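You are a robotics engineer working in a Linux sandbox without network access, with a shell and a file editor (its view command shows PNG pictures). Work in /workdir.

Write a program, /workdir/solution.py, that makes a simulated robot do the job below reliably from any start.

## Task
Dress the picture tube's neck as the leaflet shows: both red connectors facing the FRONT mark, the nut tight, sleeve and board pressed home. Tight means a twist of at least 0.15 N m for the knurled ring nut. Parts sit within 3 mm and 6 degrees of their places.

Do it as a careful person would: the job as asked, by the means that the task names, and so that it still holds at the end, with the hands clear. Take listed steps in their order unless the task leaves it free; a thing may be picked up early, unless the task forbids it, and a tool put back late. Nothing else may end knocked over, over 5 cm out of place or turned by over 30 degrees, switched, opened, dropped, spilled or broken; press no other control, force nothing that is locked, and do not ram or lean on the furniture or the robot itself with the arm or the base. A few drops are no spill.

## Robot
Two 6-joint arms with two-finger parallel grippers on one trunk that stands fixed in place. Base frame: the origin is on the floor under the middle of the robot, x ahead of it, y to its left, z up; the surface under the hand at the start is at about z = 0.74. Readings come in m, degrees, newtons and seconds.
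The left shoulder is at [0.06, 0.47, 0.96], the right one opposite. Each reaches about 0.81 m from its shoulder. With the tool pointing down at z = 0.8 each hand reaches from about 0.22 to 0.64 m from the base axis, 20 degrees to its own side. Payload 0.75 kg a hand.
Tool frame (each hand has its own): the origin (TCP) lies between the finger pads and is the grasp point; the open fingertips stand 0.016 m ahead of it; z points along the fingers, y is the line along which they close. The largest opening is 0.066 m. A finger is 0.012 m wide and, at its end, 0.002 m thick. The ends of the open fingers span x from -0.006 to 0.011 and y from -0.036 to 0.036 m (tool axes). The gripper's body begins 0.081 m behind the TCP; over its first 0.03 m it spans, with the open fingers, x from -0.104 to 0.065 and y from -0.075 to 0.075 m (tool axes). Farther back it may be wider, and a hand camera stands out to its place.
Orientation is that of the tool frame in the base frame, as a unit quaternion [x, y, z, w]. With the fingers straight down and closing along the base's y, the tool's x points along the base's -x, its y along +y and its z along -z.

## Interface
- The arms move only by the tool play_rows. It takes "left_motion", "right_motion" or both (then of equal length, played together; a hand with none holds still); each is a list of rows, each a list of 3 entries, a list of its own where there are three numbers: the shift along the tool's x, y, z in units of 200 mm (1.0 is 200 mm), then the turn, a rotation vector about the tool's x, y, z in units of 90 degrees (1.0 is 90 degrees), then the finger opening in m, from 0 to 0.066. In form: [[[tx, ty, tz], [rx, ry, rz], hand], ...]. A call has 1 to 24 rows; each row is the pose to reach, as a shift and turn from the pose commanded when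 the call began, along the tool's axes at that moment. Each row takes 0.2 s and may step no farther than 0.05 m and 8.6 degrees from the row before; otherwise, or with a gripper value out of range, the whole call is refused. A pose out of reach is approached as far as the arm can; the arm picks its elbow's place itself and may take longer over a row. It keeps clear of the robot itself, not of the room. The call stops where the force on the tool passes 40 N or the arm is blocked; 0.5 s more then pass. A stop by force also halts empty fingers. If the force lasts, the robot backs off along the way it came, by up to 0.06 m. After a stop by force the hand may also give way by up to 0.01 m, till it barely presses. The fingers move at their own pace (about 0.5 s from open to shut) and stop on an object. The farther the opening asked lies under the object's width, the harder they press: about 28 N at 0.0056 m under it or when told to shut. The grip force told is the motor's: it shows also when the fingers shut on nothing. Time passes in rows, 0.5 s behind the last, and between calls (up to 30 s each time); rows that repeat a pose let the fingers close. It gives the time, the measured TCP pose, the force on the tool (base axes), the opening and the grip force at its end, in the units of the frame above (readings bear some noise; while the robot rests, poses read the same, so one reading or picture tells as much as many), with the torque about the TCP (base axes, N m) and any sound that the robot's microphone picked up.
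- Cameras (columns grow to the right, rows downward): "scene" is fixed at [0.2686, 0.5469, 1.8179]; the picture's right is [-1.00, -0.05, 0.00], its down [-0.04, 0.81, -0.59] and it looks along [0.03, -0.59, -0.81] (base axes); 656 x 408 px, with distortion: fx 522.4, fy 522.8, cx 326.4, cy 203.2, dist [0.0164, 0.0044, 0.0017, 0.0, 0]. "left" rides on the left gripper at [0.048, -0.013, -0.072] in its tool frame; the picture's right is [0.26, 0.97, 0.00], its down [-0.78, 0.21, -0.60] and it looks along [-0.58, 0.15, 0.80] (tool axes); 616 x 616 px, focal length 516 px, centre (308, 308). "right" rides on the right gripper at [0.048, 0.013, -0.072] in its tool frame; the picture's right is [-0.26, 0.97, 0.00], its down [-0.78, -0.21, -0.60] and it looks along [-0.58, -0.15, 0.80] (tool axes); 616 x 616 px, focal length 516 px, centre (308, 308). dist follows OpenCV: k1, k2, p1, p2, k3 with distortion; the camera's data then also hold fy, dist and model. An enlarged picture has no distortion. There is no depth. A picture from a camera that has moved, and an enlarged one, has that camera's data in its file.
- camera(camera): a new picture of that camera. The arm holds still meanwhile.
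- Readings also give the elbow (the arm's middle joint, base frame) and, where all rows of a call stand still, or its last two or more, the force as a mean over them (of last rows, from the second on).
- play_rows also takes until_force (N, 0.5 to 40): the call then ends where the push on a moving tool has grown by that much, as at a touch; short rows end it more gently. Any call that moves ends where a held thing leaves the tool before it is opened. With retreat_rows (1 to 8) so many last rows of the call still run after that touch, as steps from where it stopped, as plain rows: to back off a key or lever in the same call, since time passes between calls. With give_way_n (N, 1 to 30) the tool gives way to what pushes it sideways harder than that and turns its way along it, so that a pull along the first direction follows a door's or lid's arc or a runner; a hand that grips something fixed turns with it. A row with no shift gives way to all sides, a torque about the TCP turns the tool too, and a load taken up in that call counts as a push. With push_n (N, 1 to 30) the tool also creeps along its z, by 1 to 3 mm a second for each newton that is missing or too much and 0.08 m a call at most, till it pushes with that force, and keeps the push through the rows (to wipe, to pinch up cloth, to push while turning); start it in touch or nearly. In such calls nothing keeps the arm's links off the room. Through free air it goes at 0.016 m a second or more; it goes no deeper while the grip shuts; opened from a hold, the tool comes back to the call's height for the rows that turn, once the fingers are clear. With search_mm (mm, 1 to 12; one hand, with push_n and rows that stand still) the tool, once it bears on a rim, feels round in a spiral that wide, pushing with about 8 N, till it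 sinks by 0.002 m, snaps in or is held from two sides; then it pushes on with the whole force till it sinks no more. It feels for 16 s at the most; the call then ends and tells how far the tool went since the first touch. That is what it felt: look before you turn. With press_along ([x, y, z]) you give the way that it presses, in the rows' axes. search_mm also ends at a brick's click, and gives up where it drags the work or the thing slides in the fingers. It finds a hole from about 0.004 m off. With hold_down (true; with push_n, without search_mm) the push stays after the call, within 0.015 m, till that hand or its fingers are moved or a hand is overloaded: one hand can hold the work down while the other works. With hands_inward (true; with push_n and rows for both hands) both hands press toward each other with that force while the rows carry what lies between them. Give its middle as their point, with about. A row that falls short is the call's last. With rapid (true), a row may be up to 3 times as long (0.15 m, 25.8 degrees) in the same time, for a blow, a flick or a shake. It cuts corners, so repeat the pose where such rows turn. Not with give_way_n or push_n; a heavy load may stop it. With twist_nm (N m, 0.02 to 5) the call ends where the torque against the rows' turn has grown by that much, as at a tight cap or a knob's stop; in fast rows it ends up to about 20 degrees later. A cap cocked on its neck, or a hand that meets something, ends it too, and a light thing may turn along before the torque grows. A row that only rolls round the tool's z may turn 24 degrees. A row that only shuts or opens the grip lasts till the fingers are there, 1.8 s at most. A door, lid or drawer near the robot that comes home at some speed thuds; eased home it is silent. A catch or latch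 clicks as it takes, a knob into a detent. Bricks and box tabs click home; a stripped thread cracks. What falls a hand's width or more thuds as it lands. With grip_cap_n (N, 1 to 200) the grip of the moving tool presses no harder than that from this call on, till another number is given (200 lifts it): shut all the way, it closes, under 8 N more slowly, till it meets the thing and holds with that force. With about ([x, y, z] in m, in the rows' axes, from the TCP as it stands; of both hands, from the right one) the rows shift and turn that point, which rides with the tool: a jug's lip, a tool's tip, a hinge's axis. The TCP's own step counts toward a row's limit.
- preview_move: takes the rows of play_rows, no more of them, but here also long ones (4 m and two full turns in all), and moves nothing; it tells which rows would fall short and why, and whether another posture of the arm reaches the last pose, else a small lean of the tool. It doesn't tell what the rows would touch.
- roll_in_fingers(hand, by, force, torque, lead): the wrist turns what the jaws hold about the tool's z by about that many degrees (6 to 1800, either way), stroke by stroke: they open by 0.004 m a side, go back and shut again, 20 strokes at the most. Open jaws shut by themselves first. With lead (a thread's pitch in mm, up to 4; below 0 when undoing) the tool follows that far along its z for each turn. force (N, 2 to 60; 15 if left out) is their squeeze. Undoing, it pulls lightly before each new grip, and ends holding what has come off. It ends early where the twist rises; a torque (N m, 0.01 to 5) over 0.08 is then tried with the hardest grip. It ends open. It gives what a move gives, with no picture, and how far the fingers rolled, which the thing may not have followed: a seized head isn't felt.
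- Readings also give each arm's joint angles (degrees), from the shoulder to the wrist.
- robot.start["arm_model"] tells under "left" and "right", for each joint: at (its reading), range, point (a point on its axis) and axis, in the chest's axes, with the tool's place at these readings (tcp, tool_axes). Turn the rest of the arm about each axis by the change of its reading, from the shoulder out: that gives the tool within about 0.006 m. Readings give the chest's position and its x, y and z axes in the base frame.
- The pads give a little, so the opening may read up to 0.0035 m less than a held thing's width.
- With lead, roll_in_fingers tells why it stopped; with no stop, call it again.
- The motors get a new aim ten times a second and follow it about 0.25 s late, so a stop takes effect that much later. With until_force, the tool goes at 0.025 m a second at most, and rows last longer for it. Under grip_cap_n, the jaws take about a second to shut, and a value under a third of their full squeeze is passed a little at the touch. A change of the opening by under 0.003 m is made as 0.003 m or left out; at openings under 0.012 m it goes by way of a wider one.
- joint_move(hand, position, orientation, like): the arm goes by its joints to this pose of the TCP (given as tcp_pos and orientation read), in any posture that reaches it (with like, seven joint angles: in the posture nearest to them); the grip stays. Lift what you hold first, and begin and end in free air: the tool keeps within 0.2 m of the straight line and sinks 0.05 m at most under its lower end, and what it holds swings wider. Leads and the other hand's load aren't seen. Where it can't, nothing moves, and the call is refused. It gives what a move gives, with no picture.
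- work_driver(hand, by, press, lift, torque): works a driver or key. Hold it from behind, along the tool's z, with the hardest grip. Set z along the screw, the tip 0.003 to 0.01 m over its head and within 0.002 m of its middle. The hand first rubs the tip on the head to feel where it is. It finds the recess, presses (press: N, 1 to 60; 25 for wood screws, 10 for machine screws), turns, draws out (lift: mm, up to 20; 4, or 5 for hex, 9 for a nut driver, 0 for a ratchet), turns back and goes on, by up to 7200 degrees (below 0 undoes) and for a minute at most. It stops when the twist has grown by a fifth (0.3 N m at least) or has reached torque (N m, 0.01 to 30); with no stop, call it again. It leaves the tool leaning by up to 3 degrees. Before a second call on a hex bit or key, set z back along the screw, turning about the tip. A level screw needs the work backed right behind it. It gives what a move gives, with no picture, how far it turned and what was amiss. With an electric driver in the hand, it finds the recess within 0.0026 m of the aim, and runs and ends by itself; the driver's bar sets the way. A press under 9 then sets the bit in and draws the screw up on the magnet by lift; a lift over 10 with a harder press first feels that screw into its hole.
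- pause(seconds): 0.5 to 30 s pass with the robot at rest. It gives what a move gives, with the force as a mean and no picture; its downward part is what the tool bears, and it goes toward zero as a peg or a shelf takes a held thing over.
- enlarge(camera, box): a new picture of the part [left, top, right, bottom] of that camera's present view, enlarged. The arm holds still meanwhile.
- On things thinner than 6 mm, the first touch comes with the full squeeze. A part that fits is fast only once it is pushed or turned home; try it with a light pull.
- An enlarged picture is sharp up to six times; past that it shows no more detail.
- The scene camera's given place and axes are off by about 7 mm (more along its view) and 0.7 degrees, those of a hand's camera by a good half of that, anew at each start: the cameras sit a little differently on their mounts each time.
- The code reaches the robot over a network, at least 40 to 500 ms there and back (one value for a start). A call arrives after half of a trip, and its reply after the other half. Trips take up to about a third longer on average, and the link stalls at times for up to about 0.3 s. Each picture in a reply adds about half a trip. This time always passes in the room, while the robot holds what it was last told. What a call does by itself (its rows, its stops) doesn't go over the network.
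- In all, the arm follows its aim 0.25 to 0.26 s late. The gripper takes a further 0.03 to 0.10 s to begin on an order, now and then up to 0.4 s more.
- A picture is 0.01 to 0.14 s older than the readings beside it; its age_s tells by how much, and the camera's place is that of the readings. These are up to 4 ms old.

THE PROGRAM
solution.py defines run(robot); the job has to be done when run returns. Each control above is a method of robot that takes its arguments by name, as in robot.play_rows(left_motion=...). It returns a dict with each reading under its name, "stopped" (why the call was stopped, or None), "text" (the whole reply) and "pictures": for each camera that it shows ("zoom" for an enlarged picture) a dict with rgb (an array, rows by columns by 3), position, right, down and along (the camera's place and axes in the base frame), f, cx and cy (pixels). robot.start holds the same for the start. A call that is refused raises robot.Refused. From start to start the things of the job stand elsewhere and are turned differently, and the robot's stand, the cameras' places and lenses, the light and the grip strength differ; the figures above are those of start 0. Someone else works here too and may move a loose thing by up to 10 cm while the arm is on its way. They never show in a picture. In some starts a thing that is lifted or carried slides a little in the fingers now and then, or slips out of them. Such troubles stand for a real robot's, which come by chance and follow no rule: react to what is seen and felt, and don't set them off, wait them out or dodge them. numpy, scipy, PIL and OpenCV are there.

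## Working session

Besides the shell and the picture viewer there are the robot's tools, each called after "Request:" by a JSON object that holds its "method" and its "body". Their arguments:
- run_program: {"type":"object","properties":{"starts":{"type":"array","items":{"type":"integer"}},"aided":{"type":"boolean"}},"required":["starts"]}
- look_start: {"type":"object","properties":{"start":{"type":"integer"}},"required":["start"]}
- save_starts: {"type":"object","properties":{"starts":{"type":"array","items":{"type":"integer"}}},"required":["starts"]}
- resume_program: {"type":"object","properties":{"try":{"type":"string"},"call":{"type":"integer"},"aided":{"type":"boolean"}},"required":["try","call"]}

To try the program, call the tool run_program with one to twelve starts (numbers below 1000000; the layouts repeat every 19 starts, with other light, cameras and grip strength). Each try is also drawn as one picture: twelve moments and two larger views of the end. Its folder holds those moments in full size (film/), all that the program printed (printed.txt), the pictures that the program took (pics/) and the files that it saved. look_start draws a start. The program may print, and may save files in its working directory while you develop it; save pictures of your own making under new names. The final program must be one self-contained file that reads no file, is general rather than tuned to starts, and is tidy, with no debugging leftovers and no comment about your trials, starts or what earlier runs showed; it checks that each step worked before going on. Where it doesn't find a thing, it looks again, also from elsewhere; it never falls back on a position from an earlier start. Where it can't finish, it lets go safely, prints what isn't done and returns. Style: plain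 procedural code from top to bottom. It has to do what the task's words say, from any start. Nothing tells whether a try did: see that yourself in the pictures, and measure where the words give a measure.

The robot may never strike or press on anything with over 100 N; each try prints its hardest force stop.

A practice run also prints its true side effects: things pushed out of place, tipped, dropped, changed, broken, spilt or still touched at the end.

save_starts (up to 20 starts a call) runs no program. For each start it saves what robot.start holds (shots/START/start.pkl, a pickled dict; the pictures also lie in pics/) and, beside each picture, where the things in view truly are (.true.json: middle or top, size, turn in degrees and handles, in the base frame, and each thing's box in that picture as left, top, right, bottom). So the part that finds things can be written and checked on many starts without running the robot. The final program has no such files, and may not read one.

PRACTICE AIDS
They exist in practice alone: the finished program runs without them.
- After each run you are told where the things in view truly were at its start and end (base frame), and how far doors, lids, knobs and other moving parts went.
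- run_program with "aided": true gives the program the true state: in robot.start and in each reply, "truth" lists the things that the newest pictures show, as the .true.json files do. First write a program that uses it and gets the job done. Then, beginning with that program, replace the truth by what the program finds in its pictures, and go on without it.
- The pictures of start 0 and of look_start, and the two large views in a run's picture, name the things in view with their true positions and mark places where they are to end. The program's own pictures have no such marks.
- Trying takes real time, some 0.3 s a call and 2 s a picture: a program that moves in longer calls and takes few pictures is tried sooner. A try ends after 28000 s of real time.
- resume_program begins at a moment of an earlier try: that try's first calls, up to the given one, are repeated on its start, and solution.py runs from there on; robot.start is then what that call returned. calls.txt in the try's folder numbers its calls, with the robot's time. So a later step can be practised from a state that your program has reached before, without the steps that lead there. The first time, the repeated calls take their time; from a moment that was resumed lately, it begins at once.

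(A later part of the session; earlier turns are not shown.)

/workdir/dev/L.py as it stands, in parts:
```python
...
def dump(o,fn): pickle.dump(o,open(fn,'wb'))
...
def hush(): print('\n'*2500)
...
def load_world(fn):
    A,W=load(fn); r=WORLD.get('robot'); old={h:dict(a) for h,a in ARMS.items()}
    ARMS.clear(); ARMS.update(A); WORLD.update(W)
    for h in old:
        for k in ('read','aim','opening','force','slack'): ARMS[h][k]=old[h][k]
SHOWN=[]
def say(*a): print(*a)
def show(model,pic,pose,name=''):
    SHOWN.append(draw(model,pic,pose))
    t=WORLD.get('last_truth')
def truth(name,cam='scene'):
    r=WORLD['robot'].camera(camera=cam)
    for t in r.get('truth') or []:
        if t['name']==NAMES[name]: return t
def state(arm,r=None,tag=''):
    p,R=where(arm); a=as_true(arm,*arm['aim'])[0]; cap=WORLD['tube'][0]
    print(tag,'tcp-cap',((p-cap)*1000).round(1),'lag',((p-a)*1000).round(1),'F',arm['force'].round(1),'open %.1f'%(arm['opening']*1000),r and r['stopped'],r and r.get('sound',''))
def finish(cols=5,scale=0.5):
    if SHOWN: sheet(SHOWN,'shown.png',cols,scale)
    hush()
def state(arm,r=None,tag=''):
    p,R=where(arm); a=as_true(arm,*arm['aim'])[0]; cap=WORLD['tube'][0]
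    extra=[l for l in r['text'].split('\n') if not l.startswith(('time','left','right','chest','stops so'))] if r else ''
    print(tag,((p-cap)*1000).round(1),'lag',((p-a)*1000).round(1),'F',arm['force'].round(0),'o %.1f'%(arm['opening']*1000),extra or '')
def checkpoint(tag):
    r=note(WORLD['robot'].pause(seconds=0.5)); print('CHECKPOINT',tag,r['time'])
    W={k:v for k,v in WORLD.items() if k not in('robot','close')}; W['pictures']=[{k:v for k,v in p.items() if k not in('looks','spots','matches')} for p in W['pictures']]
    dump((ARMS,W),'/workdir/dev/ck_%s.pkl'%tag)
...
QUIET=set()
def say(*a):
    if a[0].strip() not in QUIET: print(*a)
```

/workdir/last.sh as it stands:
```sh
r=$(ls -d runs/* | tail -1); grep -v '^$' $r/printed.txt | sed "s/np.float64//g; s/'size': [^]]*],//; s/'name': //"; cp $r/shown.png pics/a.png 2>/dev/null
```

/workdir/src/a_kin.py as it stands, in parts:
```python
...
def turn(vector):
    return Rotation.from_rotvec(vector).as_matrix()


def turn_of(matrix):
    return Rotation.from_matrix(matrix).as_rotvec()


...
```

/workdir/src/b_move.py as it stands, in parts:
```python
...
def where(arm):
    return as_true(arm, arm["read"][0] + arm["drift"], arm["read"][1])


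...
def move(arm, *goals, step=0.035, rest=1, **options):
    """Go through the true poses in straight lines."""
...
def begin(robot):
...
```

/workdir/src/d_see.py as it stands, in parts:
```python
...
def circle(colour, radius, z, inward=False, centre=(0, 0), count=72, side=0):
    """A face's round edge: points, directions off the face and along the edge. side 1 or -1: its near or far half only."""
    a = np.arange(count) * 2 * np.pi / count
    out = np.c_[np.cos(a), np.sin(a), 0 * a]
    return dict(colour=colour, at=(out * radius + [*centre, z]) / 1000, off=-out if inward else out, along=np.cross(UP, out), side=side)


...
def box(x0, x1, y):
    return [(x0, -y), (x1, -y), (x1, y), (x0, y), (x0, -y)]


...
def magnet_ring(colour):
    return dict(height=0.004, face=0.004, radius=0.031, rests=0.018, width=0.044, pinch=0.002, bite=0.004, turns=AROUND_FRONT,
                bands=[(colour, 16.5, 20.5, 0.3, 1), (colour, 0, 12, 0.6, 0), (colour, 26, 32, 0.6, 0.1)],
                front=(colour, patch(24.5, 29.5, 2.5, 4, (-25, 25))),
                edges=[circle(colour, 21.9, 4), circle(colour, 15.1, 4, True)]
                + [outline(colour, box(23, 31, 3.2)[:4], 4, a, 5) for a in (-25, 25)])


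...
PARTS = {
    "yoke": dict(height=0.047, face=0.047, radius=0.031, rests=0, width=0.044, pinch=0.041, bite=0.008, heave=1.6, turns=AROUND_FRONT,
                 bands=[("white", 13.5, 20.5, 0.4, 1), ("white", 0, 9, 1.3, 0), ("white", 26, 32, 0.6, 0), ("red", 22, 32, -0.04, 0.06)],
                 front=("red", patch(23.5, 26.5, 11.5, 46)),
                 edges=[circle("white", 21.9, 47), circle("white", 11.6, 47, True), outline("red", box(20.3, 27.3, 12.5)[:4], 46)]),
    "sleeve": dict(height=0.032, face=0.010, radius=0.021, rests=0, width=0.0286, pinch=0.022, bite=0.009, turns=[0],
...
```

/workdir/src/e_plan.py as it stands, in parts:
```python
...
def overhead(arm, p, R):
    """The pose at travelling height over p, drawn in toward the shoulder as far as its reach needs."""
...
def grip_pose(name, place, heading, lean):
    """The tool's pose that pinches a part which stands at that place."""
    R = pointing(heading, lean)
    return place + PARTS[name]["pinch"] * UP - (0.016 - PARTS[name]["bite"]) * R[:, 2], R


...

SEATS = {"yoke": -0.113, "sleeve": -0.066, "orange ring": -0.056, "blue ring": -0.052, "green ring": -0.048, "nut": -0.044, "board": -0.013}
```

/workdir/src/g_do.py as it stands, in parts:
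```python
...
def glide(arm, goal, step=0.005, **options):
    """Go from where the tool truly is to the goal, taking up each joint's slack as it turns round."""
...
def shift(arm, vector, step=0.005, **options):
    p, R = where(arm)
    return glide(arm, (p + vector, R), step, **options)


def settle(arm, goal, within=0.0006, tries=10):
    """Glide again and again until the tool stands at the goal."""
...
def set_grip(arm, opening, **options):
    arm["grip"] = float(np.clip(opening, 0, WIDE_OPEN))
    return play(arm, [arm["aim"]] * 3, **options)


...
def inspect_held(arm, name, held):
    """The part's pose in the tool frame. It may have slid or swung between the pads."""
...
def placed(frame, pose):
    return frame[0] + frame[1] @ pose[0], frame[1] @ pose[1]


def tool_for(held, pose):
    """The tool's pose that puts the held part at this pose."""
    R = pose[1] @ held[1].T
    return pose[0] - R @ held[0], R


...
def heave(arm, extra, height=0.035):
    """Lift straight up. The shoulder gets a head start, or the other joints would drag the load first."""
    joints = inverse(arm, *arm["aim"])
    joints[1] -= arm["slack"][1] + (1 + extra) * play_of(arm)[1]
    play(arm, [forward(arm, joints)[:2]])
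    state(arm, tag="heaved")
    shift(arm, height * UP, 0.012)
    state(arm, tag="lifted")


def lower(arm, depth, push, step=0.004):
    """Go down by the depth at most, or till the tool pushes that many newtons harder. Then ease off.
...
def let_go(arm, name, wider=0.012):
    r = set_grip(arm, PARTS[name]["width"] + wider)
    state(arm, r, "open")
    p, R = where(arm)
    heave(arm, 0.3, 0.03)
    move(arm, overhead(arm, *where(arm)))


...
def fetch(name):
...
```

```bash
cd /workdir; cat > src/h_job.py <<'E'


# ---------------------------------------------------------------- work at the neck

def height_of(arm, held):
    return placed(where(arm), held)[0][2] - WORLD["tube"][0][2]


def feed(arm, held, axes, edge, past, aside):
    """Bring the held part down the neck's axis, steering at each step, till it is past the edge that it must go over."""
    axis, forces = WORLD["tube"][0] + aside, []
    for _ in range(40):
        p, R = placed(where(arm), held)
        height = p[2] - axis[2]
        if height > edge + 0.001 or not forces:
            forces.append(arm["force"][2])
        if height < past or arm["force"][2] > max(np.median(forces[-3:]), 0) + 5:
            break
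        step = np.clip((height - edge - 0.004) / 2, 0.002, 0.008)
        goal = np.r_[(p + 0.7 * (axis - p))[:2], p[2] - step], turn(0.7 * turn_of(axes @ R.T)) @ R
        r = glide(arm, tool_for(held, goal))
        say("   feed", ((placed(where(arm), held)[0] - WORLD["tube"][0]) * 1000).round(1), arm["force"].round(0), r.get("heard", ""))
    return height < past


def thread_on(arm, name, held, axes):
    cap, edge = WORLD["tube"][0], EDGES[name]
    goal = tool_for(held, (cap + 0.02 * UP, axes))
    move(arm, overhead(arm, *where(arm)), overhead(arm, *goal), goal)
    for attempt in range(8):
        held, agree = inspect_held(arm, name, held)
        aside = rz(2.4 * attempt)[:, 0] * 0.0009 * (attempt > 1)
        settle(arm, tool_for(held, (cap + aside + 0.012 * UP, axes)), 0.0015, 3)
        if feed(arm, held, axes, edge[0], edge[1], aside):
            return held
        say("held up", name, height_of(arm, held))
        shift(arm, (0.025 - height_of(arm, held)) * UP)
    raise RuntimeError(f"the {name} does not go on")


def tighten(arm):
    cap = WORLD["tube"][0]
    bearing, place = np.arctan2(*(cap - arm["shoulder"])[1::-1]), cap - 0.0435 * UP
    for stroke in range(16):
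        set_grip(arm, 0.052)
        settle(arm, grip_pose("nut", place + 0.001 * UP, bearing + np.radians(80), 0), 0.001, 4)
        set_grip(arm, 0.031)
        shift(arm, -0.001 * UP)
        turned, twist, out = 0, 0, []
        while turned < 160 and twist < 0.3:
            angle = 15 if twist < 0.12 else 4
            p, R = where(arm)
            twist = glide(arm, (p - 0.0001 * UP, rz(-np.radians(angle)) @ R))[arm["name"] + "_torque"][2]
            turned += angle
            out.append(twist)
        state(arm, tag="stroke %s" % np.round(out, 2))
        if twist >= 0.3:
            return
    raise RuntimeError("the nut does not come tight")


EDGES = {"yoke": (-0.013, -0.028), "sleeve": (-0.013, -0.028), "orange ring": (-0.034, -0.040), "blue ring": (-0.034, -0.040),
         "green ring": (-0.034, -0.040), "nut": (-0.034, -0.039), "board": (0, -0.004)}
E
python - <<'E'
s=open('src/e_plan.py').read()
s=s.replace('"orange ring": -0.056, "blue ring": -0.052, "green ring": -0.048, "nut": -0.044','"orange ring": -0.057, "blue ring": -0.053, "green ring": -0.049, "nut": -0.045')
open('src/e_plan.py','w').write(s)
s=open('src/d_see.py').read()
s=s.replace('''edges=[circle(colour, 21.9, 4), circle(colour, 15.1, 4, True)]
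''','''edges=[circle(colour, 21.9, 0, side=1), circle(colour, 21.9, 4, side=-1),
                       circle(colour, 15.1, 0, True, side=1), circle(colour, 15.1, 4, True, side=-1)]
''').replace('box(23, 31, 3.2)','box(23, 30.3, 3.1)')
open('src/d_see.py','w').write(s)
s=open('dev/L.py').read()
s=s.replace("    t=WORLD.get('last_truth')\n","    FITS.append((name,{k:v for k,v in pic.items() if k!='arm'},pose))\n").replace("SHOWN=[]","SHOWN=[]; FITS=[]").replace("    hush()\n","    dump(FITS,'fits.pkl'); hush()\n")
open('dev/L.py','w').write(s)
s=open('src/g_do.py').read()
s=s.replace('''    state(arm, tag="heaved")\n''','').replace('''    state(arm, tag="lifted")\n''','').replace('''    state(arm, r, "open")\n''','')
open('src/g_do.py','w').write(s)
E
cat > solution.py <<'E'
import sys; sys.path.insert(0,'/workdir/dev')
from L import *
def run(robot):
    begin(robot); load_world('/workdir/dev/w21.pkl'); QUIET.add('settle')
    cap,axes=WORLD['tube']
    try:
      for name in PARTS:
        arm,held,axes=fetch(name)
        if name=='board':
            WORLD['held']=held; checkpoint('board'); SHOWN[:]=SHOWN[-12:]
        held=thread_on(arm,name,held,axes)
        if height_of(arm,held)>SEATS[name]+0.012: shift(arm,(SEATS[name]+0.008-height_of(arm,held))*UP)
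        if 'ring' in name: h,met=lower(arm,height_of(arm,held)-SEATS[name]-0.002,4,0.003)
        else: h,met=lower(arm,0.02,{'yoke':6,'sleeve':25,'nut':3,'board':25}[name],0.003)
        print('bottom',((placed(where(arm),held)[0]-cap)*1000).round(1),met)
        if name=='nut': tighten(arm)
        if name=='board': inspect_held(arm,name,held)
        let_go(arm,name)
        print(truth(name))
    finally: finish(6,0.45)
E
```

```text
(no output)
```

Request:
{"method": "run_program", "body": {"starts": [21], "aided": true}}

```text
start 21: the program ran to its end; ended at 688 s after 450 calls; force stops 0; side effects: none; picture: runs/026_start21/film.png
truly, at the start (base frame, m): deflection yoke middle [0.529, -0.083, 0.763], turned 114.0 degrees; purity ring middle [0.542, -0.504, 0.76], turned -51.0 degrees; four-pole ring middle [0.487, -0.381, 0.76], turned -86.0 degrees; six-pole ring middle [0.514, -0.443, 0.76], turned -61.0 degrees; magnet sleeve middle [0.441, 0.066, 0.756], turned -76.0 degrees; knurled ring nut middle [0.383, -0.359, 0.745], turned -124.0 degrees; neck board middle [0.355, 0.025, 0.754], turned -116.0 degrees
truly, at the end (base frame, m): deflection yoke middle [0.408, -0.159, 0.856], turned -89.0 degrees; purity ring middle [0.405, -0.16, 0.891], turned -90.0 degrees; four-pole ring middle [0.405, -0.16, 0.895], turned -90.0 degrees; six-pole ring middle [0.404, -0.16, 0.899], turned -89.0 degrees; magnet sleeve middle [0.408, -0.16, 0.896], turned -76.0 degrees; knurled ring nut middle [0.408, -0.16, 0.907], turned -130.0 degrees; neck board middle [0.408, -0.16, 0.949], turned -89.0 degrees; leaflet middle [0.723, -0.093, 0.873], turned -91.0 degrees; peg board middle [0.517, -0.441, 0.752], turned -66.0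 degrees
```

```bash
cd /workdir; sh last.sh | grep -v 'inspect\|^grip' | cut -c1-170
```

```text
leg yoke right lean 14 turn 10 cost 26 None
  held yoke [ 9.7  0.2 47. ] moved [ 0.3 -0.4 -0.5] [-0.   0.5 -0.4] agree 0.87
  held yoke [ 9.6  0.2 47. ] moved [-0.  0.  0.] [ 0.2 -0.1  0.8] agree 0.78
  held yoke [ 9.   0.1 47.2] moved [-0.6 -0.1  0.2] [ 0.1 -0.6  0.1] agree 0.70
   feed [-0.2 -0.3  2.5] [7. 6. 1.] 
   feed [ 1.2 -0.1  0.7] [3. 3. 0.] 
   feed [ 0.9 -0.1 -3.1] [0. 1. 1.] 
   feed [ 0.3 -0.2 -6.8] [2. 0. 0.] 
   feed [-0.5 -0.2 -9.4] [1. 0. 1.] 
   feed [ -0.5   0.7 -12.6] [1. 1. 0.] 
   feed [  0.1  -0.6 -12.9] [-1. -1. -2.] 
   feed [  0.2  -0.1 -14.9] [2. 1. 0.] 
   feed [ -0.5  -0.3 -18.1] [ 1.  0. -0.] 
   feed [ -0.5  -0.3 -19.2] [-2. -1. -2.] 
   feed [  1.3   0.7 -21.5] [ 1. -0.  0.] 
   feed [ -0.1  -0.2 -23.3] [ 4.  2. -1.] 
   feed [ -0.2  -0.6 -26.3] [5. 3. 0.] 
   feed [ -0.4  -0.5 -31. ] [ 4.  3. -1.] 
lower [  2.7   0.7 -55.4] lag [2.  0.5 4. ] F [0. 0. 0.] o 42.5 
lower [  2.7   1.  -58.6] lag [2.1 0.7 3.8] F [1. 1. 0.] o 42.5 
lower [  2.7   1.  -61.9] lag [2.1 0.7 3.5] F [1. 0. 1.] o 42.5 
lower [  2.3   1.2 -64.8] lag [1.8 1.  3.6] F [2. 0. 5.] o 42.5 
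lower [  2.5   1.1 -64.9] lag [2.  0.9 6.5] F [-1. -2.  9.] o 42.5 
eased [  2.5   1.1 -65. ] lag [2.1 0.7 3.4] F [-3. -4.  3.] o 42.5 
bottom [   0.4    0.2 -113. ] True
{'deflection yoke', 'centre': [0.408, -0.159, 0.856],  'yaw': -89.0, 'tilt': 0, 'foot_top_z': [0.833, 0.88]}
leg sleeve left lean 7 turn 0 cost 32 [0.26   0.     0.7397]
  held sleeve [ 3.1 -0.7 29.6] moved [ 0.3 -0.2  0.6] [-0.3  0.4  0. ] agree 0.70
  held sleeve [ 3.1 -0.7 29.7] moved [-0. -0.  0.] [ 0. -0. -0.] agree 0.68
  held sleeve [ 3.1 -0.7 29.7] moved [0.  0.  0.1] [ 0.   0.1 -0. ] agree 0.60
lower [-148.4  158.5 -174.1] lag [ 1.6 -1.3  6. ] F [-2.  5.  5.] o 26.9 
lower [-148.3  158.  -174.2] lag [ 1.8 -1.8  8.9] F [-2.  6.  7.] o 26.9 
lower [-148.   157.4 -174.3] lag [ 2.1 -2.4 11.8] F [-3.  8. 12.] o 26.9 
eased [-147.9  157.2 -174.2] lag [ 2.8 -0.6  5.4] F [-3.  6.  4.] o 26.9 
leg sleeve right lean 7 turn 150 cost 4 None
  held sleeve [ 2.8  0.3 27.4] moved [ 0.3  0.3 -0.1] [-0.1  0.4  0. ] agree 0.52
  held sleeve [ 2.7  0.4 27.4] moved [-0.   0.1 -0. ] [-0.2 -0.1  0. ] agree 0.65
  held sleeve [ 2.7  0.3 27.3] moved [ 0.  -0.  -0.1] [ 0.2 -0.1 -0. ] agree 0.61
   feed [-0.2 -0.5  5.1] [0. 0. 2.] 
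   feed [-0.5  0.  -5.4] [1. 2. 1.] 
   feed [ 0.1 -0.2 -5.8] [-1. -2.  1.] 
   feed [ 0.   0.1 -6.2] [ 0. -1.  2.] 
   feed [ 0.   0.1 -8.5] [ 0. -1.  2.] 
   feed [ 0.4  0.2 -9.6] [0. 1. 2.] 
   feed [ -0.    0.2 -12. ] [0. 1. 2.] 
   feed [  0.4  -0.1 -14. ] [0. 0. 4.] 
   feed [  0.2  -0.5 -16.1] [0. 1. 2.] 
   feed [  0.3   0.1 -19.1] [-1. -1.  2.] 
   feed [  0.4   0.  -20.7] [-1. -0.  2.] 
   feed [ -0.1  -0.5 -23.2] [0. 1. 1.] 
   feed [  0.4  -0.2 -25.6] [1. 0. 2.] 
   feed [ -0.3  -0.1 -28. ] [1. 2. 1.] 
lower [ -0.9  -0.6 -32.7] lag [0.4 2.1 5.5] F [1. 1. 2.] o 26.9 
lower [ -1.   -0.7 -36.1] lag [0.4 2.1 5.1] F [0. 1. 2.] o 26.9 
lower [ -0.7  -0.8 -38.1] lag [0.7 2.  6.1] F [ 1. -0.  4.] o 26.9 ['heard: snap']
lower [ -0.6  -0.8 -38.3] lag [0.8 2.  8.9] F [-2. -2. 14.] o 26.9 
lower [ -0.5  -0.8 -38.3] lag [ 1.   2.1 11.9] F [-3. -3. 16.] o 26.9 
lower [ -0.4  -0.8 -38.4] lag [ 1.1  2.1 14.8] F [-4. -4. 19.] o 26.9 
lower [ -0.4  -0.7 -38.5] lag [ 1.2  2.3 17.7] F [-6. -8. 22.] o 26.9 
lower [ -0.3  -0.7 -38.6] lag [ 1.4  2.4 20.6] F [-9. -8. 27.] o 26.9 
eased [ -0.6  -0.7 -38.4] lag [0.1 2.  5.3] F [-4. -2.  4.] o 26.9 
bottom [  0.2  -0.3 -65.8] True
{'magnet sleeve', 'centre': [0.408, -0.16, 0.896],  'yaw': -76.0, 'tilt': 0, 'foot_top_z': [0.88, 0.912]}
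leg orange ring right lean 0 turn 200 cost 16 None
  held orange ring [ 0.6  0.1 13.7] moved [ 0.1  0.3 -0.3] [-0.1  0.2  0.3] agree 0.56
  held orange ring [ 0.4  0.1 13.9] moved [-0.2 -0.1  0.2] [-0.1 -0.1 -0.2] agree 0.74
  held orange ring [ 0.1  0.  14.2] moved [-0.2 -0.   0.3] [ 0.4 -0.6  0.1] agree 0.79
   feed [-0.4 -1.1  0.7] [1. 2. 1.] 
   feed [ 0.4 -0.5 -4.8] [1. 1. 1.] 
   feed [ -1.1  -0.5 -13.8] [ 0. -1.  2.] 
   feed [ -0.3   0.4 -21.7] [1. 1. 2.] 
   feed [ -0.8   0.5 -25.5] [1. 0. 2.] 
   feed [ -0.6   0.3 -27.1] [0. 1. 2.] 
   feed [  0.3   0.2 -28.8] [-0.  1.  2.] 
   feed [  0.4  -0.  -31.3] [-0.  0.  2.] 
   feed [  0.4  -0.  -34. ] [1. 0. 2.] 
   feed [  0.2  -0.4 -34.7] [0. 0. 2.] 
   feed [ -0.1  -0.5 -36.4] [-0. -1.  4.] 
   feed [  0.2  -0.1 -39.3] [ 2. -0.  2.] 
   feed [  0.2  -0.1 -41.1] [0. 0. 2.] 
lower [  0.5  -0.2 -38.3] lag [1.1 1.5 4.7] F [0. 0. 2.] o 42.1 
lower [  1.    0.1 -41. ] lag [1.6 1.8 4.5] F [ 0. -0.  3.] o 42.1 
bottom [  0.7   0.1 -55.2] False
{'purity ring', 'centre': [0.405, -0.16, 0.891],  'yaw': -90.0, 'tilt': 0, 'foot_top_z': [0.889, 0.893]}
leg blue ring right lean 0 turn 160 cost 18 None
  held blue ring [ 1.1  0.2 14.8] moved [ 0.3 -0.7  0.1] [0.3 0.  1. ] agree 0.59
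  held blue ring [ 0.9  0.2 15.1] moved [-0.2 -0.   0.3] [-0.1 -0.3 -0. ] agree 0.85
  held blue ring [ 0.8  0.3 15.3] moved [-0.1  0.   0.2] [ 0.3 -0.1  0. ] agree 0.79
   feed [ 0.2 -0.8  2.4] [1. 0. 2.] 
   feed [ 0.   1.3 -6.5] [-1.  0.  1.] 
   feed [ -0.    0.4 -13.1] [1. 1. 2.] 
   feed [ -0.6  -0.6 -21.3] [0. 1. 2.] 
   feed [ -0.5   0.3 -25.8] [-1. -0.  2.] 
   feed [ -0.3   0.3 -27.6] [-0. -0.  2.] 
   feed [ -0.4   0.2 -29.1] [0. 0. 3.] 
   feed [ -0.1   0.  -33.1] [0. 2. 2.] 
   feed [ -0.1  -0.3 -34.1] [ 0. -0.  2.] 
   feed [ -0.2   0.  -35.9] [0. 1. 2.] 
   feed [  0.3  -0.3 -38.3] [-0. -1.  1.] 
   feed [  0.3  -0.4 -40.1] [1. 1. 2.] 
lower [  1.5  -0.5 -32.1] lag [1.  2.  5.2] F [ 1. -0.  2.] o 41.7 
lower [  1.5  -0.6 -35.5] lag [1.  1.9 4.8] F [ 0. -0.  1.] o 41.7 
bottom [  0.9  -0.1 -50.8] False
{'four-pole ring', 'centre': [0.405, -0.16, 0.895],  'yaw': -91.0, 'tilt': 0, 'foot_top_z': [0.893, 0.897]}
leg green ring right lean 0 turn 180 cost 8 None
  held green ring [-0.9  0.1 12.4] moved [0.  0.5 0. ] [-0.   0.2 -0.2] agree 0.54
  held green ring [-0.9  0.1 12.3] moved [-0. -0. -0.] [-0.   0.1 -0.1] agree 0.57
  held green ring [-0.9  0.1 12.4] moved [ 0. -0.  0.] [-0.1 -0.3  0.2] agree 0.79
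   feed [ 1.8 -0.7  3.8] [1. 1. 2.] 
   feed [ 0.4 -1.3 -4. ] [ 0. -1.  2.] 
   feed [ -0.6   1.4 -12.1] [-1. -0.  1.] 
   feed [  0.5   0.1 -20.9] [-0. -0.  2.] 
   feed [  0.7  -0.1 -24.7] [0. 0. 1.] 
   feed [ -0.2  -0.3 -27.6] [1. 1. 3.] 
   feed [ -1.2  -1.1 -31.5] [-2. -1. -0.] 
   feed [ -0.6   0.8 -32. ] [-0.  0.  1.] 
   feed [  0.3   0.5 -34.2] [1. 1. 2.] 
   feed [  0.2  -0.  -35.7] [1. 0. 2.] 
   feed [  0.2  -0.2 -37.6] [-0.  2.  2.] 
   feed [  0.1  -0.  -39.2] [ 1. -1.  1.] 
   feed [  0.1   0.3 -41.2] [1. 0. 2.] 
lower [ -0.3   0.1 -32. ] lag [1.5 1.6 4.7] F [ 1. -1.  1.] o 42.9 
lower [ -0.1   0.1 -32.7] lag [1.7 1.6 6.6] F [ 1. -0. 12.] o 42.9 
bottom [  0.8   0.3 -45.1] True
{'six-pole ring', 'centre': [0.405, -0.16, 0.899],  'yaw': -89.0, 'tilt': 0, 'foot_top_z': [0.897, 0.901]}
leg nut right lean 0 turn 0 cost 0 None
  held nut [-0.2  0.1 18.6] moved [ 0.1 -0.4  0.1] [0.1 0.2 0. ] agree 0.81
  held nut [-0.2  0.1 18.6] moved [ 0.  0. -0.] [ 0.1 -0.1 -0. ] agree 0.75
  held nut [-0.1  0.2 18.5] moved [ 0.   0.  -0.1] [-0.1  0.1  0. ] agree 0.55
   feed [-0.  -0.6  4. ] [0. 1. 2.] 
   feed [ 0.8  0.3 -3.1] [0. 1. 3.] 
   feed [  0.   -0.2 -11. ] [0. 0. 3.] 
   feed [  0.6   0.1 -19.5] [0. 1. 2.] 
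   feed [ -1.2   0.6 -24.2] [ 0. -0.  1.] 
   feed [ -0.1   0.7 -27.1] [1. 1. 2.] 
   feed [  0.1   0.3 -30.2] [1. 2. 1.] 
   feed [  0.2  -0.5 -32.7] [1. 0. 2.] 
   feed [ -0.3  -1.1 -34.8] [1. 1. 1.] 
   feed [  0.   -0.4 -36.4] [-2. -2.  0.] 
   feed [  0.7  -0.1 -38. ] [-1. -1.  3.] 
   feed [  0.2  -0.3 -40.9] [2. 2. 2.] 
lower [  0.2  -0.4 -22.5] lag [0.7 2.  6.1] F [ 2.  1. 10.] o 39.8 
eased [  0.2  -0.5 -22.5] lag [0.5 1.7 3.2] F [-1. -1.  6.] o 39.8 
bottom [  0.4  -0.3 -41. ] True
stroke [ 0.04  0.07  0.06  0.05  0.03  0.02  0.03  0.02  0.07 -0.02  0.02] [ -0.2  -0.5 -24.8] lag [-0.5  0.7 -5.3] F [ 2.  0. -4.] o 39.8 
stroke [0.04 0.03 0.01 0.03 0.06 0.04 0.01 0.06 0.05 0.03 0.05] [  0.2  -0.4 -25. ] lag [-1.  -0.7 -0.2] F [-1. -2.  4.] o 39.0 
stroke [ 0.02  0.    0.02 -0.01  0.04  0.06  0.08  0.05  0.04  0.05  0.05] [  0.2  -0.8 -22.2] lag [-0.7  0.2  1.6] F [-1. -1.  3.] o 39.8 
stroke [0.   0.05 0.05 0.04 0.05 0.07 0.01 0.02 0.03 0.06 0.04] [  0.3  -0.6 -25.1] lag [-1.4  0.4 -0.7] F [1. 0. 4.] o 39.0 
stroke [0.   0.04 0.06 0.05 0.02 0.03 0.04 0.05 0.03 0.05 0.07] [  0.4  -0.3 -23. ] lag [-0.   2.   4.3] F [-0. -1.  9.] o 39.8 
stroke [0.07 0.04 0.05 0.03 0.04 0.04 0.06 0.05 0.01 0.03 0.07] [ -0.   -0.4 -24. ] lag [-0.2 -1.2 -3.7] F [-2. -2.  0.] o 38.6 
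stroke [0.03 0.05 0.02 0.04 0.07 0.14 0.21 0.2  0.31] [ -0.3  -0.3 -23.3] lag [-1.9  0.3  1.2] F [-2. -1.  5.] o 39.8 
{'knurled ring nut', 'centre': [0.408, -0.16, 0.907],  'yaw': -130.0, 'tilt': 0, 'foot_top_z': [0.901, 0.912]}
leg board left lean 0 turn 180 cost 25 [0.26   0.     0.7397]
  held board [ 0.1 -0.3 35.6] moved [ 0.5  0.2 -0.2] [-0.6  3.1 -0.4] agree 0.50
  held board [ 0.2 -0.4 35.7] moved [ 0.  -0.1  0. ] [0.2 0.1 0.1] agree 0.47
  held board [ 0.7  0.1 35.1] moved [ 0.5  0.4 -0.6] [-0.9  0.1 -0.9] agree 0.50
lower [-146.9  159.3 -169.7] lag [ 3.  -1.7  6.1] F [-0.  2.  5.] o 26.9 
lower [-146.6  158.5 -169.8] lag [ 3.5 -2.5  9. ] F [-1.  3.  9.] o 26.9 
eased [-146.8  159.3 -169.5] lag [2.5 0.1 4.1] F [-2.  6.  2.] o 26.9 
leg board right lean 0 turn 180 cost 0 None
  held board [ 1.2  0.1 37.2] moved [0.9 1.2 1.1] [0.2 2.7 0.1] agree 0.50
  held board [ 1.  -0.  37.2] moved [-0.2 -0.2  0. ] [ 0.3 -0.3  0.1] agree 0.53
CHECKPOINT board 652.0
  held board [ 0.4 -0.1 36.1] moved [-0.6 -0.1 -1.1] [ 0.1 -2.6  0. ] agree 0.47
   feed [0.8 0.7 9.4] [-0.  1.  2.] 
   feed [0.  0.5 5.6] [1. 1. 2.] 
   feed [ 0.4 -0.   5.3] [-0. -1.  2.] 
   feed [ 0.2 -0.1  3.1] [1. 1. 2.] 
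   feed [ 0.1 -0.2  1.3] [0. 1. 1.] 
   feed [ 0.1  0.2 -0.8] [-0.  0.  2.] 
   feed [ 0.3 -0.2 -2. ] [1. 1. 3.] 
   feed [ 0.2 -0.4 -4.1] [4. 3. 1.] 
lower [ 0.8 -1.  27.6] lag [ 1.1  0.2 -0.2] F [2. 0. 1.] o 26.9 
lower [ 1.1 -0.8 26.5] lag [1.3 0.4 5.6] F [-1. -2.  5.] o 26.9 
lower [ 1.1 -0.8 25.9] lag [1.4 0.4 8. ] F [-1. -2. 13.] o 26.9 
lower [ 1.1 -0.9 25.8] lag [ 1.4  0.4 10.9] F [-1. -2. 16.] o 26.9 
lower [ 0.9 -1.  25.1] lag [ 1.3  0.4 13.2] F [-3. -3. 18.] o 26.9 
lower [ 0.9 -1.  24.4] lag [ 1.4  0.4 15.5] F [-2. -2. 19.] o 26.9 ['heard: snap']
lower [ 0.9 -1.  24.3] lag [ 1.5  0.4 18.4] F [-3. -4. 22.] o 26.9 
lower [ 1.  -1.  24.3] lag [ 1.7  0.5 21.4] F [-5. -5. 25.] o 26.9 
lower [ 1.1 -0.8 24.1] lag [ 1.9  0.8 24.2] F [-6. -5. 28.] o 26.9 
eased [ 0.7 -0.7 24.2] lag [ 0.7  0.4 -0.1] F [-2. -2. -3.] o 26.9 
bottom [  0.3  -0.1 -11.9] True
  held board [ 0.8 -0.9 36.1] moved [ 0.4 -0.8 -0. ] [1.7 1.2 0.4] agree 0.51
{'neck board', 'centre': [0.408, -0.16, 0.949],  'yaw': -89.0, 'tilt': 0, 'foot_top_z': [0.935, 0.963]}
```

View /workdir/pics/a.png

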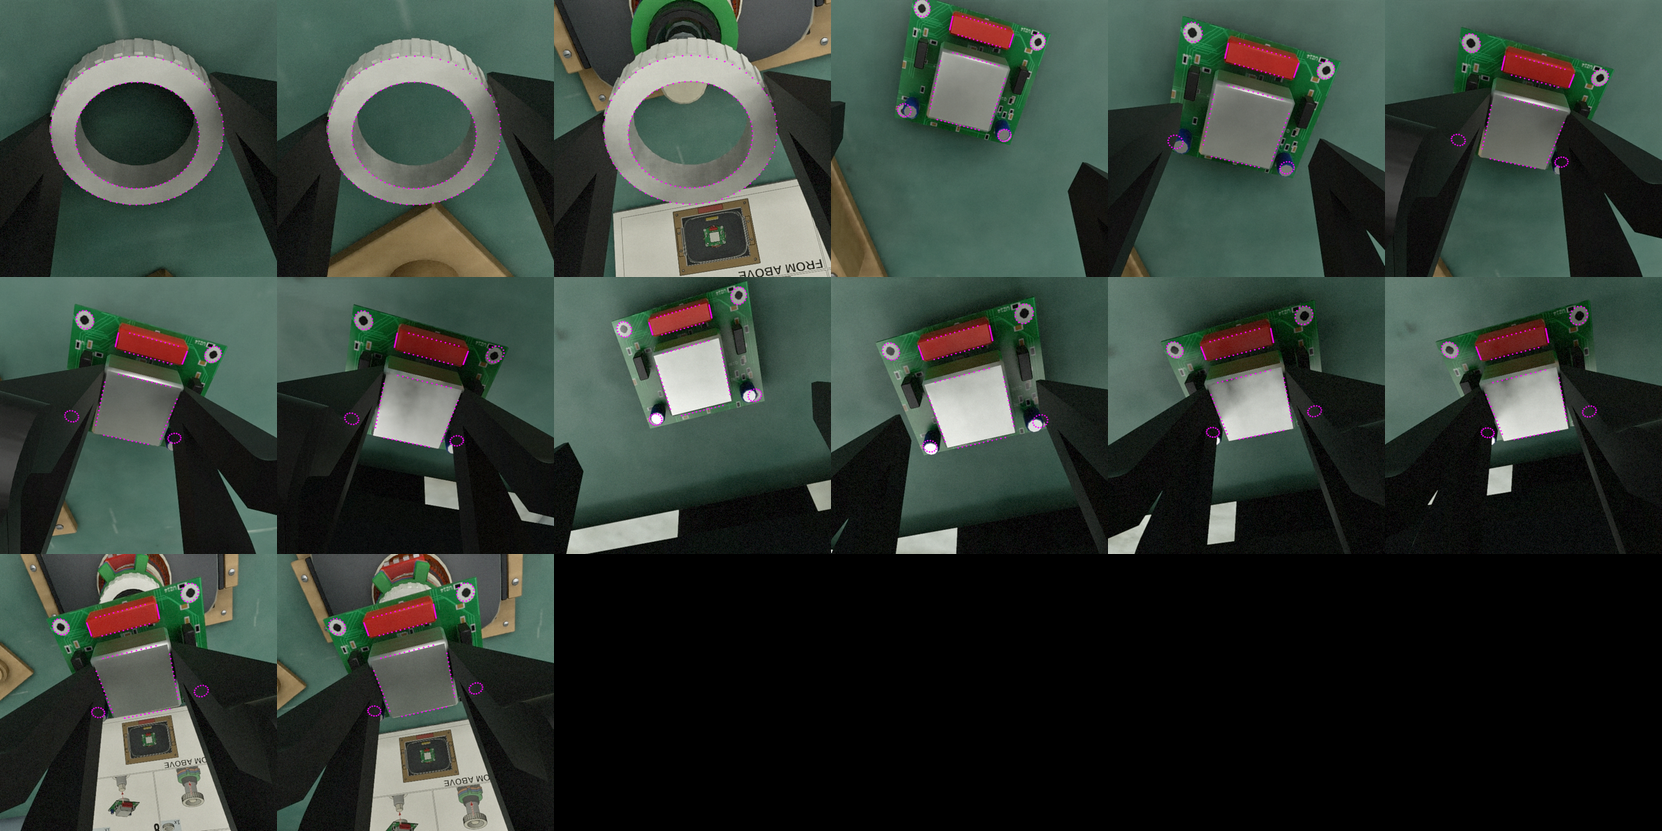

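```bash
cd /workdir; ls; ls src dev; wc -l src/*.py dev/L.py; cat src/a_kin.py src/b_move.py
```

```text
dev
last.sh
pics
runs
shots
solution.py
src
start0
dev:
L.py
__pycache__
ck_board.pkl
ck_nut.pkl
common.py
core0.py
e1.py
e2.py
explib.py
kin.py
meas.py
mot0.py
sfm.py
t1.py
t10.py
t2.py
t3.py
t4.py
t5.py
t6.py
t7.py
t8.py
t9.py
u1.py
u10.py
u11.py
u12.py
u2.py
u3.py
u4.py
u5.py
u6.py
u7.py
u8.py
u9.py
w19.pkl
w20.pkl
w21.pkl
w22.pkl
w23.pkl
w24.pkl
w26.pkl
w27.pkl
w28.pkl
w29.pkl
w30.pkl
w31.pkl
w32.pkl
w33.pkl
w34.pkl
w35.pkl
w36.pkl

src:
a_kin.py
b_move.py
c_cal.py
d_see.py
e_plan.py
f_find.py
g_do.py
h_job.py
  120 src/a_kin.py
  119 src/b_move.py
  102 src/c_cal.py
  166 src/d_see.py
  169 src/e_plan.py
  102 src/f_find.py
  179 src/g_do.py
   63 src/h_job.py
   62 dev/L.py
 1082 total
import itertools

import cv2
import numpy as np
from scipy.linalg import block_diag
from scipy.spatial.transform import Rotation

UP = np.array([0.0, 0.0, 1.0])
HANDS = ("right", "left")
WIDE_OPEN = 0.066
REACH = 0.597

ARMS = {}
WORLD = {}


# ---------------------------------------------------------------- geometry and the arm's kinematics

def turn(vector):
    return Rotation.from_rotvec(vector).as_matrix()


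def turn_of(matrix):
    return Rotation.from_matrix(matrix).as_rotvec()


def rz(angle):
    c, s = np.cos(angle), np.sin(angle)
    return np.array([[c, -s, 0], [s, c, 0], [0, 0, 1.0]])


def ry(angle):
    c, s = np.cos(angle), np.sin(angle)
    return np.array([[c, 0, s], [0, 1.0, 0], [-s, 0, c]])


def wrap(angle):
    return (angle + np.pi) % (2 * np.pi) - np.pi


def norm(vector):
    return np.linalg.norm(vector, axis=-1)


def nearest_turn(matrix):
    u, _, v = np.linalg.svd(matrix)
    return u @ v


def pointing(heading, lean):
    """Tool axes with the fingers down, the camera facing the heading and the fingertips leaning that way."""
    return rz(heading) @ ry(np.pi - lean)


def make_arm(start, hand):
    model, picture = start["arm_model"][hand], start["pictures"][hand]
    points = np.array(model["point"])
    side = 1.0 if hand == "right" else -1.0
    gaze = np.array([[-0.2560 * side, -0.7755, -0.5771], [0.9667, -0.2055 * side, -0.1527 * side], [0, -0.5969, 0.8023]])
    return dict(name=hand, side=side, shoulder=points[1] + np.round(start["chest position"], 3),
                upper=norm(points[3] - points[1]), fore=norm(points[5] - points[3]), hand=norm(model["tcp"] - points[5]),
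                eye=np.array([0.0483, 0.01285 * side, -0.072]), gaze=nearest_turn(gaze), focal=picture["f"],
                size=picture["rgb"].shape[0], error=np.zeros(15), drift=np.zeros(3), slack=np.zeros(6), grip=WIDE_OPEN)


def forward(arm, q):
    """TCP, tool axes, and each joint's axis and pivot."""
    waist = rz(q[0])
    upper = waist @ ry(q[1])
    fore = upper @ ry(q[2])
    rolled = fore @ rz(q[3])
    tool = rolled @ ry(q[4]) @ rz(q[5])
    elbow = arm["shoulder"] + arm["upper"] * upper[:, 2]
    wrist = elbow + arm["fore"] * fore[:, 2]
    axes = np.array([UP, waist[:, 1], waist[:, 1], fore[:, 2], rolled[:, 1], tool[:, 2]])
    pivots = np.array([arm["shoulder"], arm["shoulder"], elbow, wrist, wrist, wrist])
    return wrist + arm["hand"] * tool[:, 2], tool, axes, pivots


def inverse(arm, p, R):
    w = p - arm["hand"] * R[:, 2] - arm["shoulder"]
    a, b = arm["upper"], arm["fore"]
    waist = np.arctan2(w[1], w[0])
    elbow = np.arccos(min(1.0, (w @ w - a * a - b * b) / (2 * a * b)))
    shoulder = np.arctan2(np.hypot(w[0], w[1]), w[2]) - np.arctan2(b * np.sin(elbow), a + b * np.cos(elbow))
    M = (rz(waist) @ ry(shoulder + elbow)).T @ R
    return np.array([waist, shoulder, elbow, np.arctan2(M[1, 2], M[0, 2]),
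                     np.arccos(np.clip(M[2, 2], -1, 1)), np.arctan2(M[2, 1], -M[2, 0])])


def as_true(arm, p, R):
    """Where the tool is when it reads (p, R). arm["error"]: joint offsets, camera shift, camera turn, base shift."""
    p, R = forward(arm, inverse(arm, p, R) + arm["error"][:6])[:2]
    return p + arm["error"][12:], R


def as_read(arm, p, R):
    return forward(arm, inverse(arm, p - arm["error"][12:], R) - arm["error"][:6])[:2]


def camera_pose(arm, q):
    """The hand camera's place and axes at the read joint angles, and how they depend on arm["error"]."""
    error = arm["error"]
    p, R, axes, pivots = forward(arm, q + error[:6])
    eye = p + R @ (arm["eye"] + error[6:9])
    slope = np.zeros((6, 15))
    slope[:3, :6], slope[3:, :6] = np.cross(axes, eye - pivots).T, axes.T
    slope[:3, 6:9], slope[3:, 9:12], slope[:3, 12:] = R, R, np.eye(3)
    return eye + error[12:], R @ turn(error[9:12]) @ arm["gaze"], slope


def within_reach(arm, p, R, reach=REACH + 0.004):
    """R, leant as little as it takes for the wrist to reach."""
    for _ in range(80):
        w = p - arm["hand"] * R[:, 2] - arm["shoulder"] - arm["error"][12:]
        if norm(w) <= reach:
            break
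        axis = np.cross(R[:, 2], w)
        R = turn(axis / norm(axis) * 0.015) @ R
    return R


# ---------------------------------------------------------------- moving and taking pictures

def note(reply):
    for hand, arm in ARMS.items():
        if hand + "_tcp_pos" in reply:
            arm["read"] = np.array(reply[hand + "_tcp_pos"]), Rotation.from_quat(reply[hand + "_orientation"]).as_matrix()
            arm["opening"] = reply[hand + "_opening"]
            arm["force"] = np.array(reply[hand + "_ft_force"])
    return reply


def where(arm):
    return as_true(arm, arm["read"][0] + arm["drift"], arm["read"][1])


def play_of(arm):
    """How far each joint's aim must lead before friction lets it follow. The shoulder's grows with its load."""
    p, R = arm["read"]
    return np.radians([0.08, 0.24 + norm((p - arm["hand"] * R[:, 2] - arm["shoulder"])[:2]), 0.17, 0.1, 0.15, 0.05])


def play(arm, poses, **options):
    """Command the tool through poses (as read), in rows short enough to be accepted."""
    path, (p, R) = [], arm["aim"]
    for goal_p, goal_R in poses:
        w = turn_of(goal_R @ R.T)
        n = int(max(1, np.ceil(norm(w) / 0.145), np.ceil(norm(goal_p - p) / 0.048)))
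        path += [(p + (goal_p - p) * k / n, turn(w * k / n) @ R) for k in range(1, n + 1)]
        p, R = goal_p, goal_R
    for first in range(0, len(path), 24):
        (p0, R0), part = arm["aim"], path[first:first + 24]
        rows = [[(R0.T @ (p - p0) / 0.2).tolist(), (turn_of(R0.T @ R) / (np.pi / 2)).tolist(), float(arm["grip"])]
                for p, R in part]
        reply = note(WORLD["robot"].play_rows(**{arm["name"] + "_motion": rows}, **options))
        joints = [inverse(arm, *pose) for pose in [arm["aim"]] + part]
        for change in wrap(np.diff(joints, axis=0)):
            arm["slack"] = np.clip(arm["slack"] + change, -play_of(arm), play_of(arm))
        arm["aim"] = arm["read"] if reply["stopped"] else part[-1]
        if reply["stopped"]:
            break
    return reply


def line(arm, a, b, step):
    """Poses along the straight line from a to b, turning the way that keeps the wrist off its stop."""
    qa, qb = (inverse(arm, p, within_reach(arm, p, R)) for p, R in (a, b))
    yaw = (qb[0] - qa[0]) - (qb[5] - qa[5])
    w = turn_of(rz(-yaw) @ b[1] @ a[1].T)
    n = int(max(1, np.ceil(norm(b[0] - a[0]) / step), np.ceil((abs(yaw) + norm(w)) / 0.12)))
    return [(a[0] + (b[0] - a[0]) * k / n, rz(yaw * k / n) @ turn(w * k / n) @ a[1]) for k in range(1, n + 1)]


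def move(arm, *goals, step=0.035, rest=1, **options):
    """Go through the true poses in straight lines."""
    poses, last = [], as_true(arm, *arm["aim"])
    for goal in goals:
        poses += [as_read(arm, p, within_reach(arm, p, R)) for p, R in line(arm, last, goal, step)]
        last = goal
    return play(arm, poses + poses[-1:] * rest, **options)


def picture_of(arm, reply):
    picture = next(iter(reply["pictures"].values()))
    R = nearest_turn(np.stack([picture["right"], picture["down"], picture["along"]], 1)) @ arm["gaze"].T
    joints = inverse(arm, np.array(picture["position"]) - R @ arm["eye"], R)
    eye, axes, _ = camera_pose(arm, joints)
    arm["drift"] = forward(arm, joints)[0] - arm["read"][0]
    return dict(arm=arm, joints=joints, eye=eye, axes=axes, rgb=np.asarray(picture["rgb"]), f=picture["f"],
                centre=np.array([picture["cx"], picture["cy"]]), tool=as_true(arm, *forward(arm, joints)[:2]))


def photograph(arm):
    return picture_of(arm, WORLD["robot"].camera(camera=arm["name"]))


def close_up(arm, point, radius):
    """An enlarged picture of what lies within the radius of the point."""
    eye, axes, _ = camera_pose(arm, inverse(arm, *arm["read"]))
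    seen, middle = (point - eye) @ axes, arm["size"] // 2
    half = int(np.clip(radius / max(seen[2], 0.02) * arm["focal"], middle / 6 + 1, middle))
    u, v = (int(c) for c in np.clip(seen[:2] / max(seen[2], 0.02) * arm["focal"] + middle, half, 2 * middle - half))
    return picture_of(arm, WORLD["robot"].enlarge(camera=arm["name"], box=[u - half, v - half, u + half, v + half]))


def project(picture, points):
    seen = (points - picture["eye"]) @ picture["axes"]
    return seen[..., :2] / np.maximum(seen[..., 2:], 1e-3) * picture["f"] + picture["centre"]


def survey_pose(arm, x, inward, z, heading, lean):
    p = np.array([x, arm["shoulder"][1] + arm["side"] * inward, z])
    return p, pointing(np.radians(heading) * arm["side"], np.radians(lean))


PARKED = (0.28, -0.02, 1.10, 0, 0)
SURVEY = [(0.28, 0.00, 1.13, 15, -15), (0.28, 0.01, 1.15, 75, -15), (0.32, -0.08, 1.16, 85, -20), (0.45, 0.04, 1.16, 110, -20),
          (0.40, 0.01, 1.15, 65, -10), (0.31, 0.18, 1.13, 80, -20), (0.27, 0.22, 1.06, 35, 20), (0.23, 0.19, 1.14, 10, -15),
          (0.22, 0.35, 1.15, 10, -5), (0.27, 0.38, 1.06, -20, 15), (0.35, 0.21, 1.16, -55, -25)]


def survey(arm):
    pictures = []
    for pose in SURVEY:
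        move(arm, survey_pose(arm, *pose), rest=2)
        pictures.append(photograph(arm))
    move(arm, survey_pose(arm, *PARKED))
    return pictures


def begin(robot):
    WORLD.clear()
    WORLD["robot"] = robot
    for hand in HANDS:
        ARMS[hand] = make_arm(robot.start, hand)
    note(robot.start)
    for arm in ARMS.values():
        arm["aim"] = arm["read"]
```

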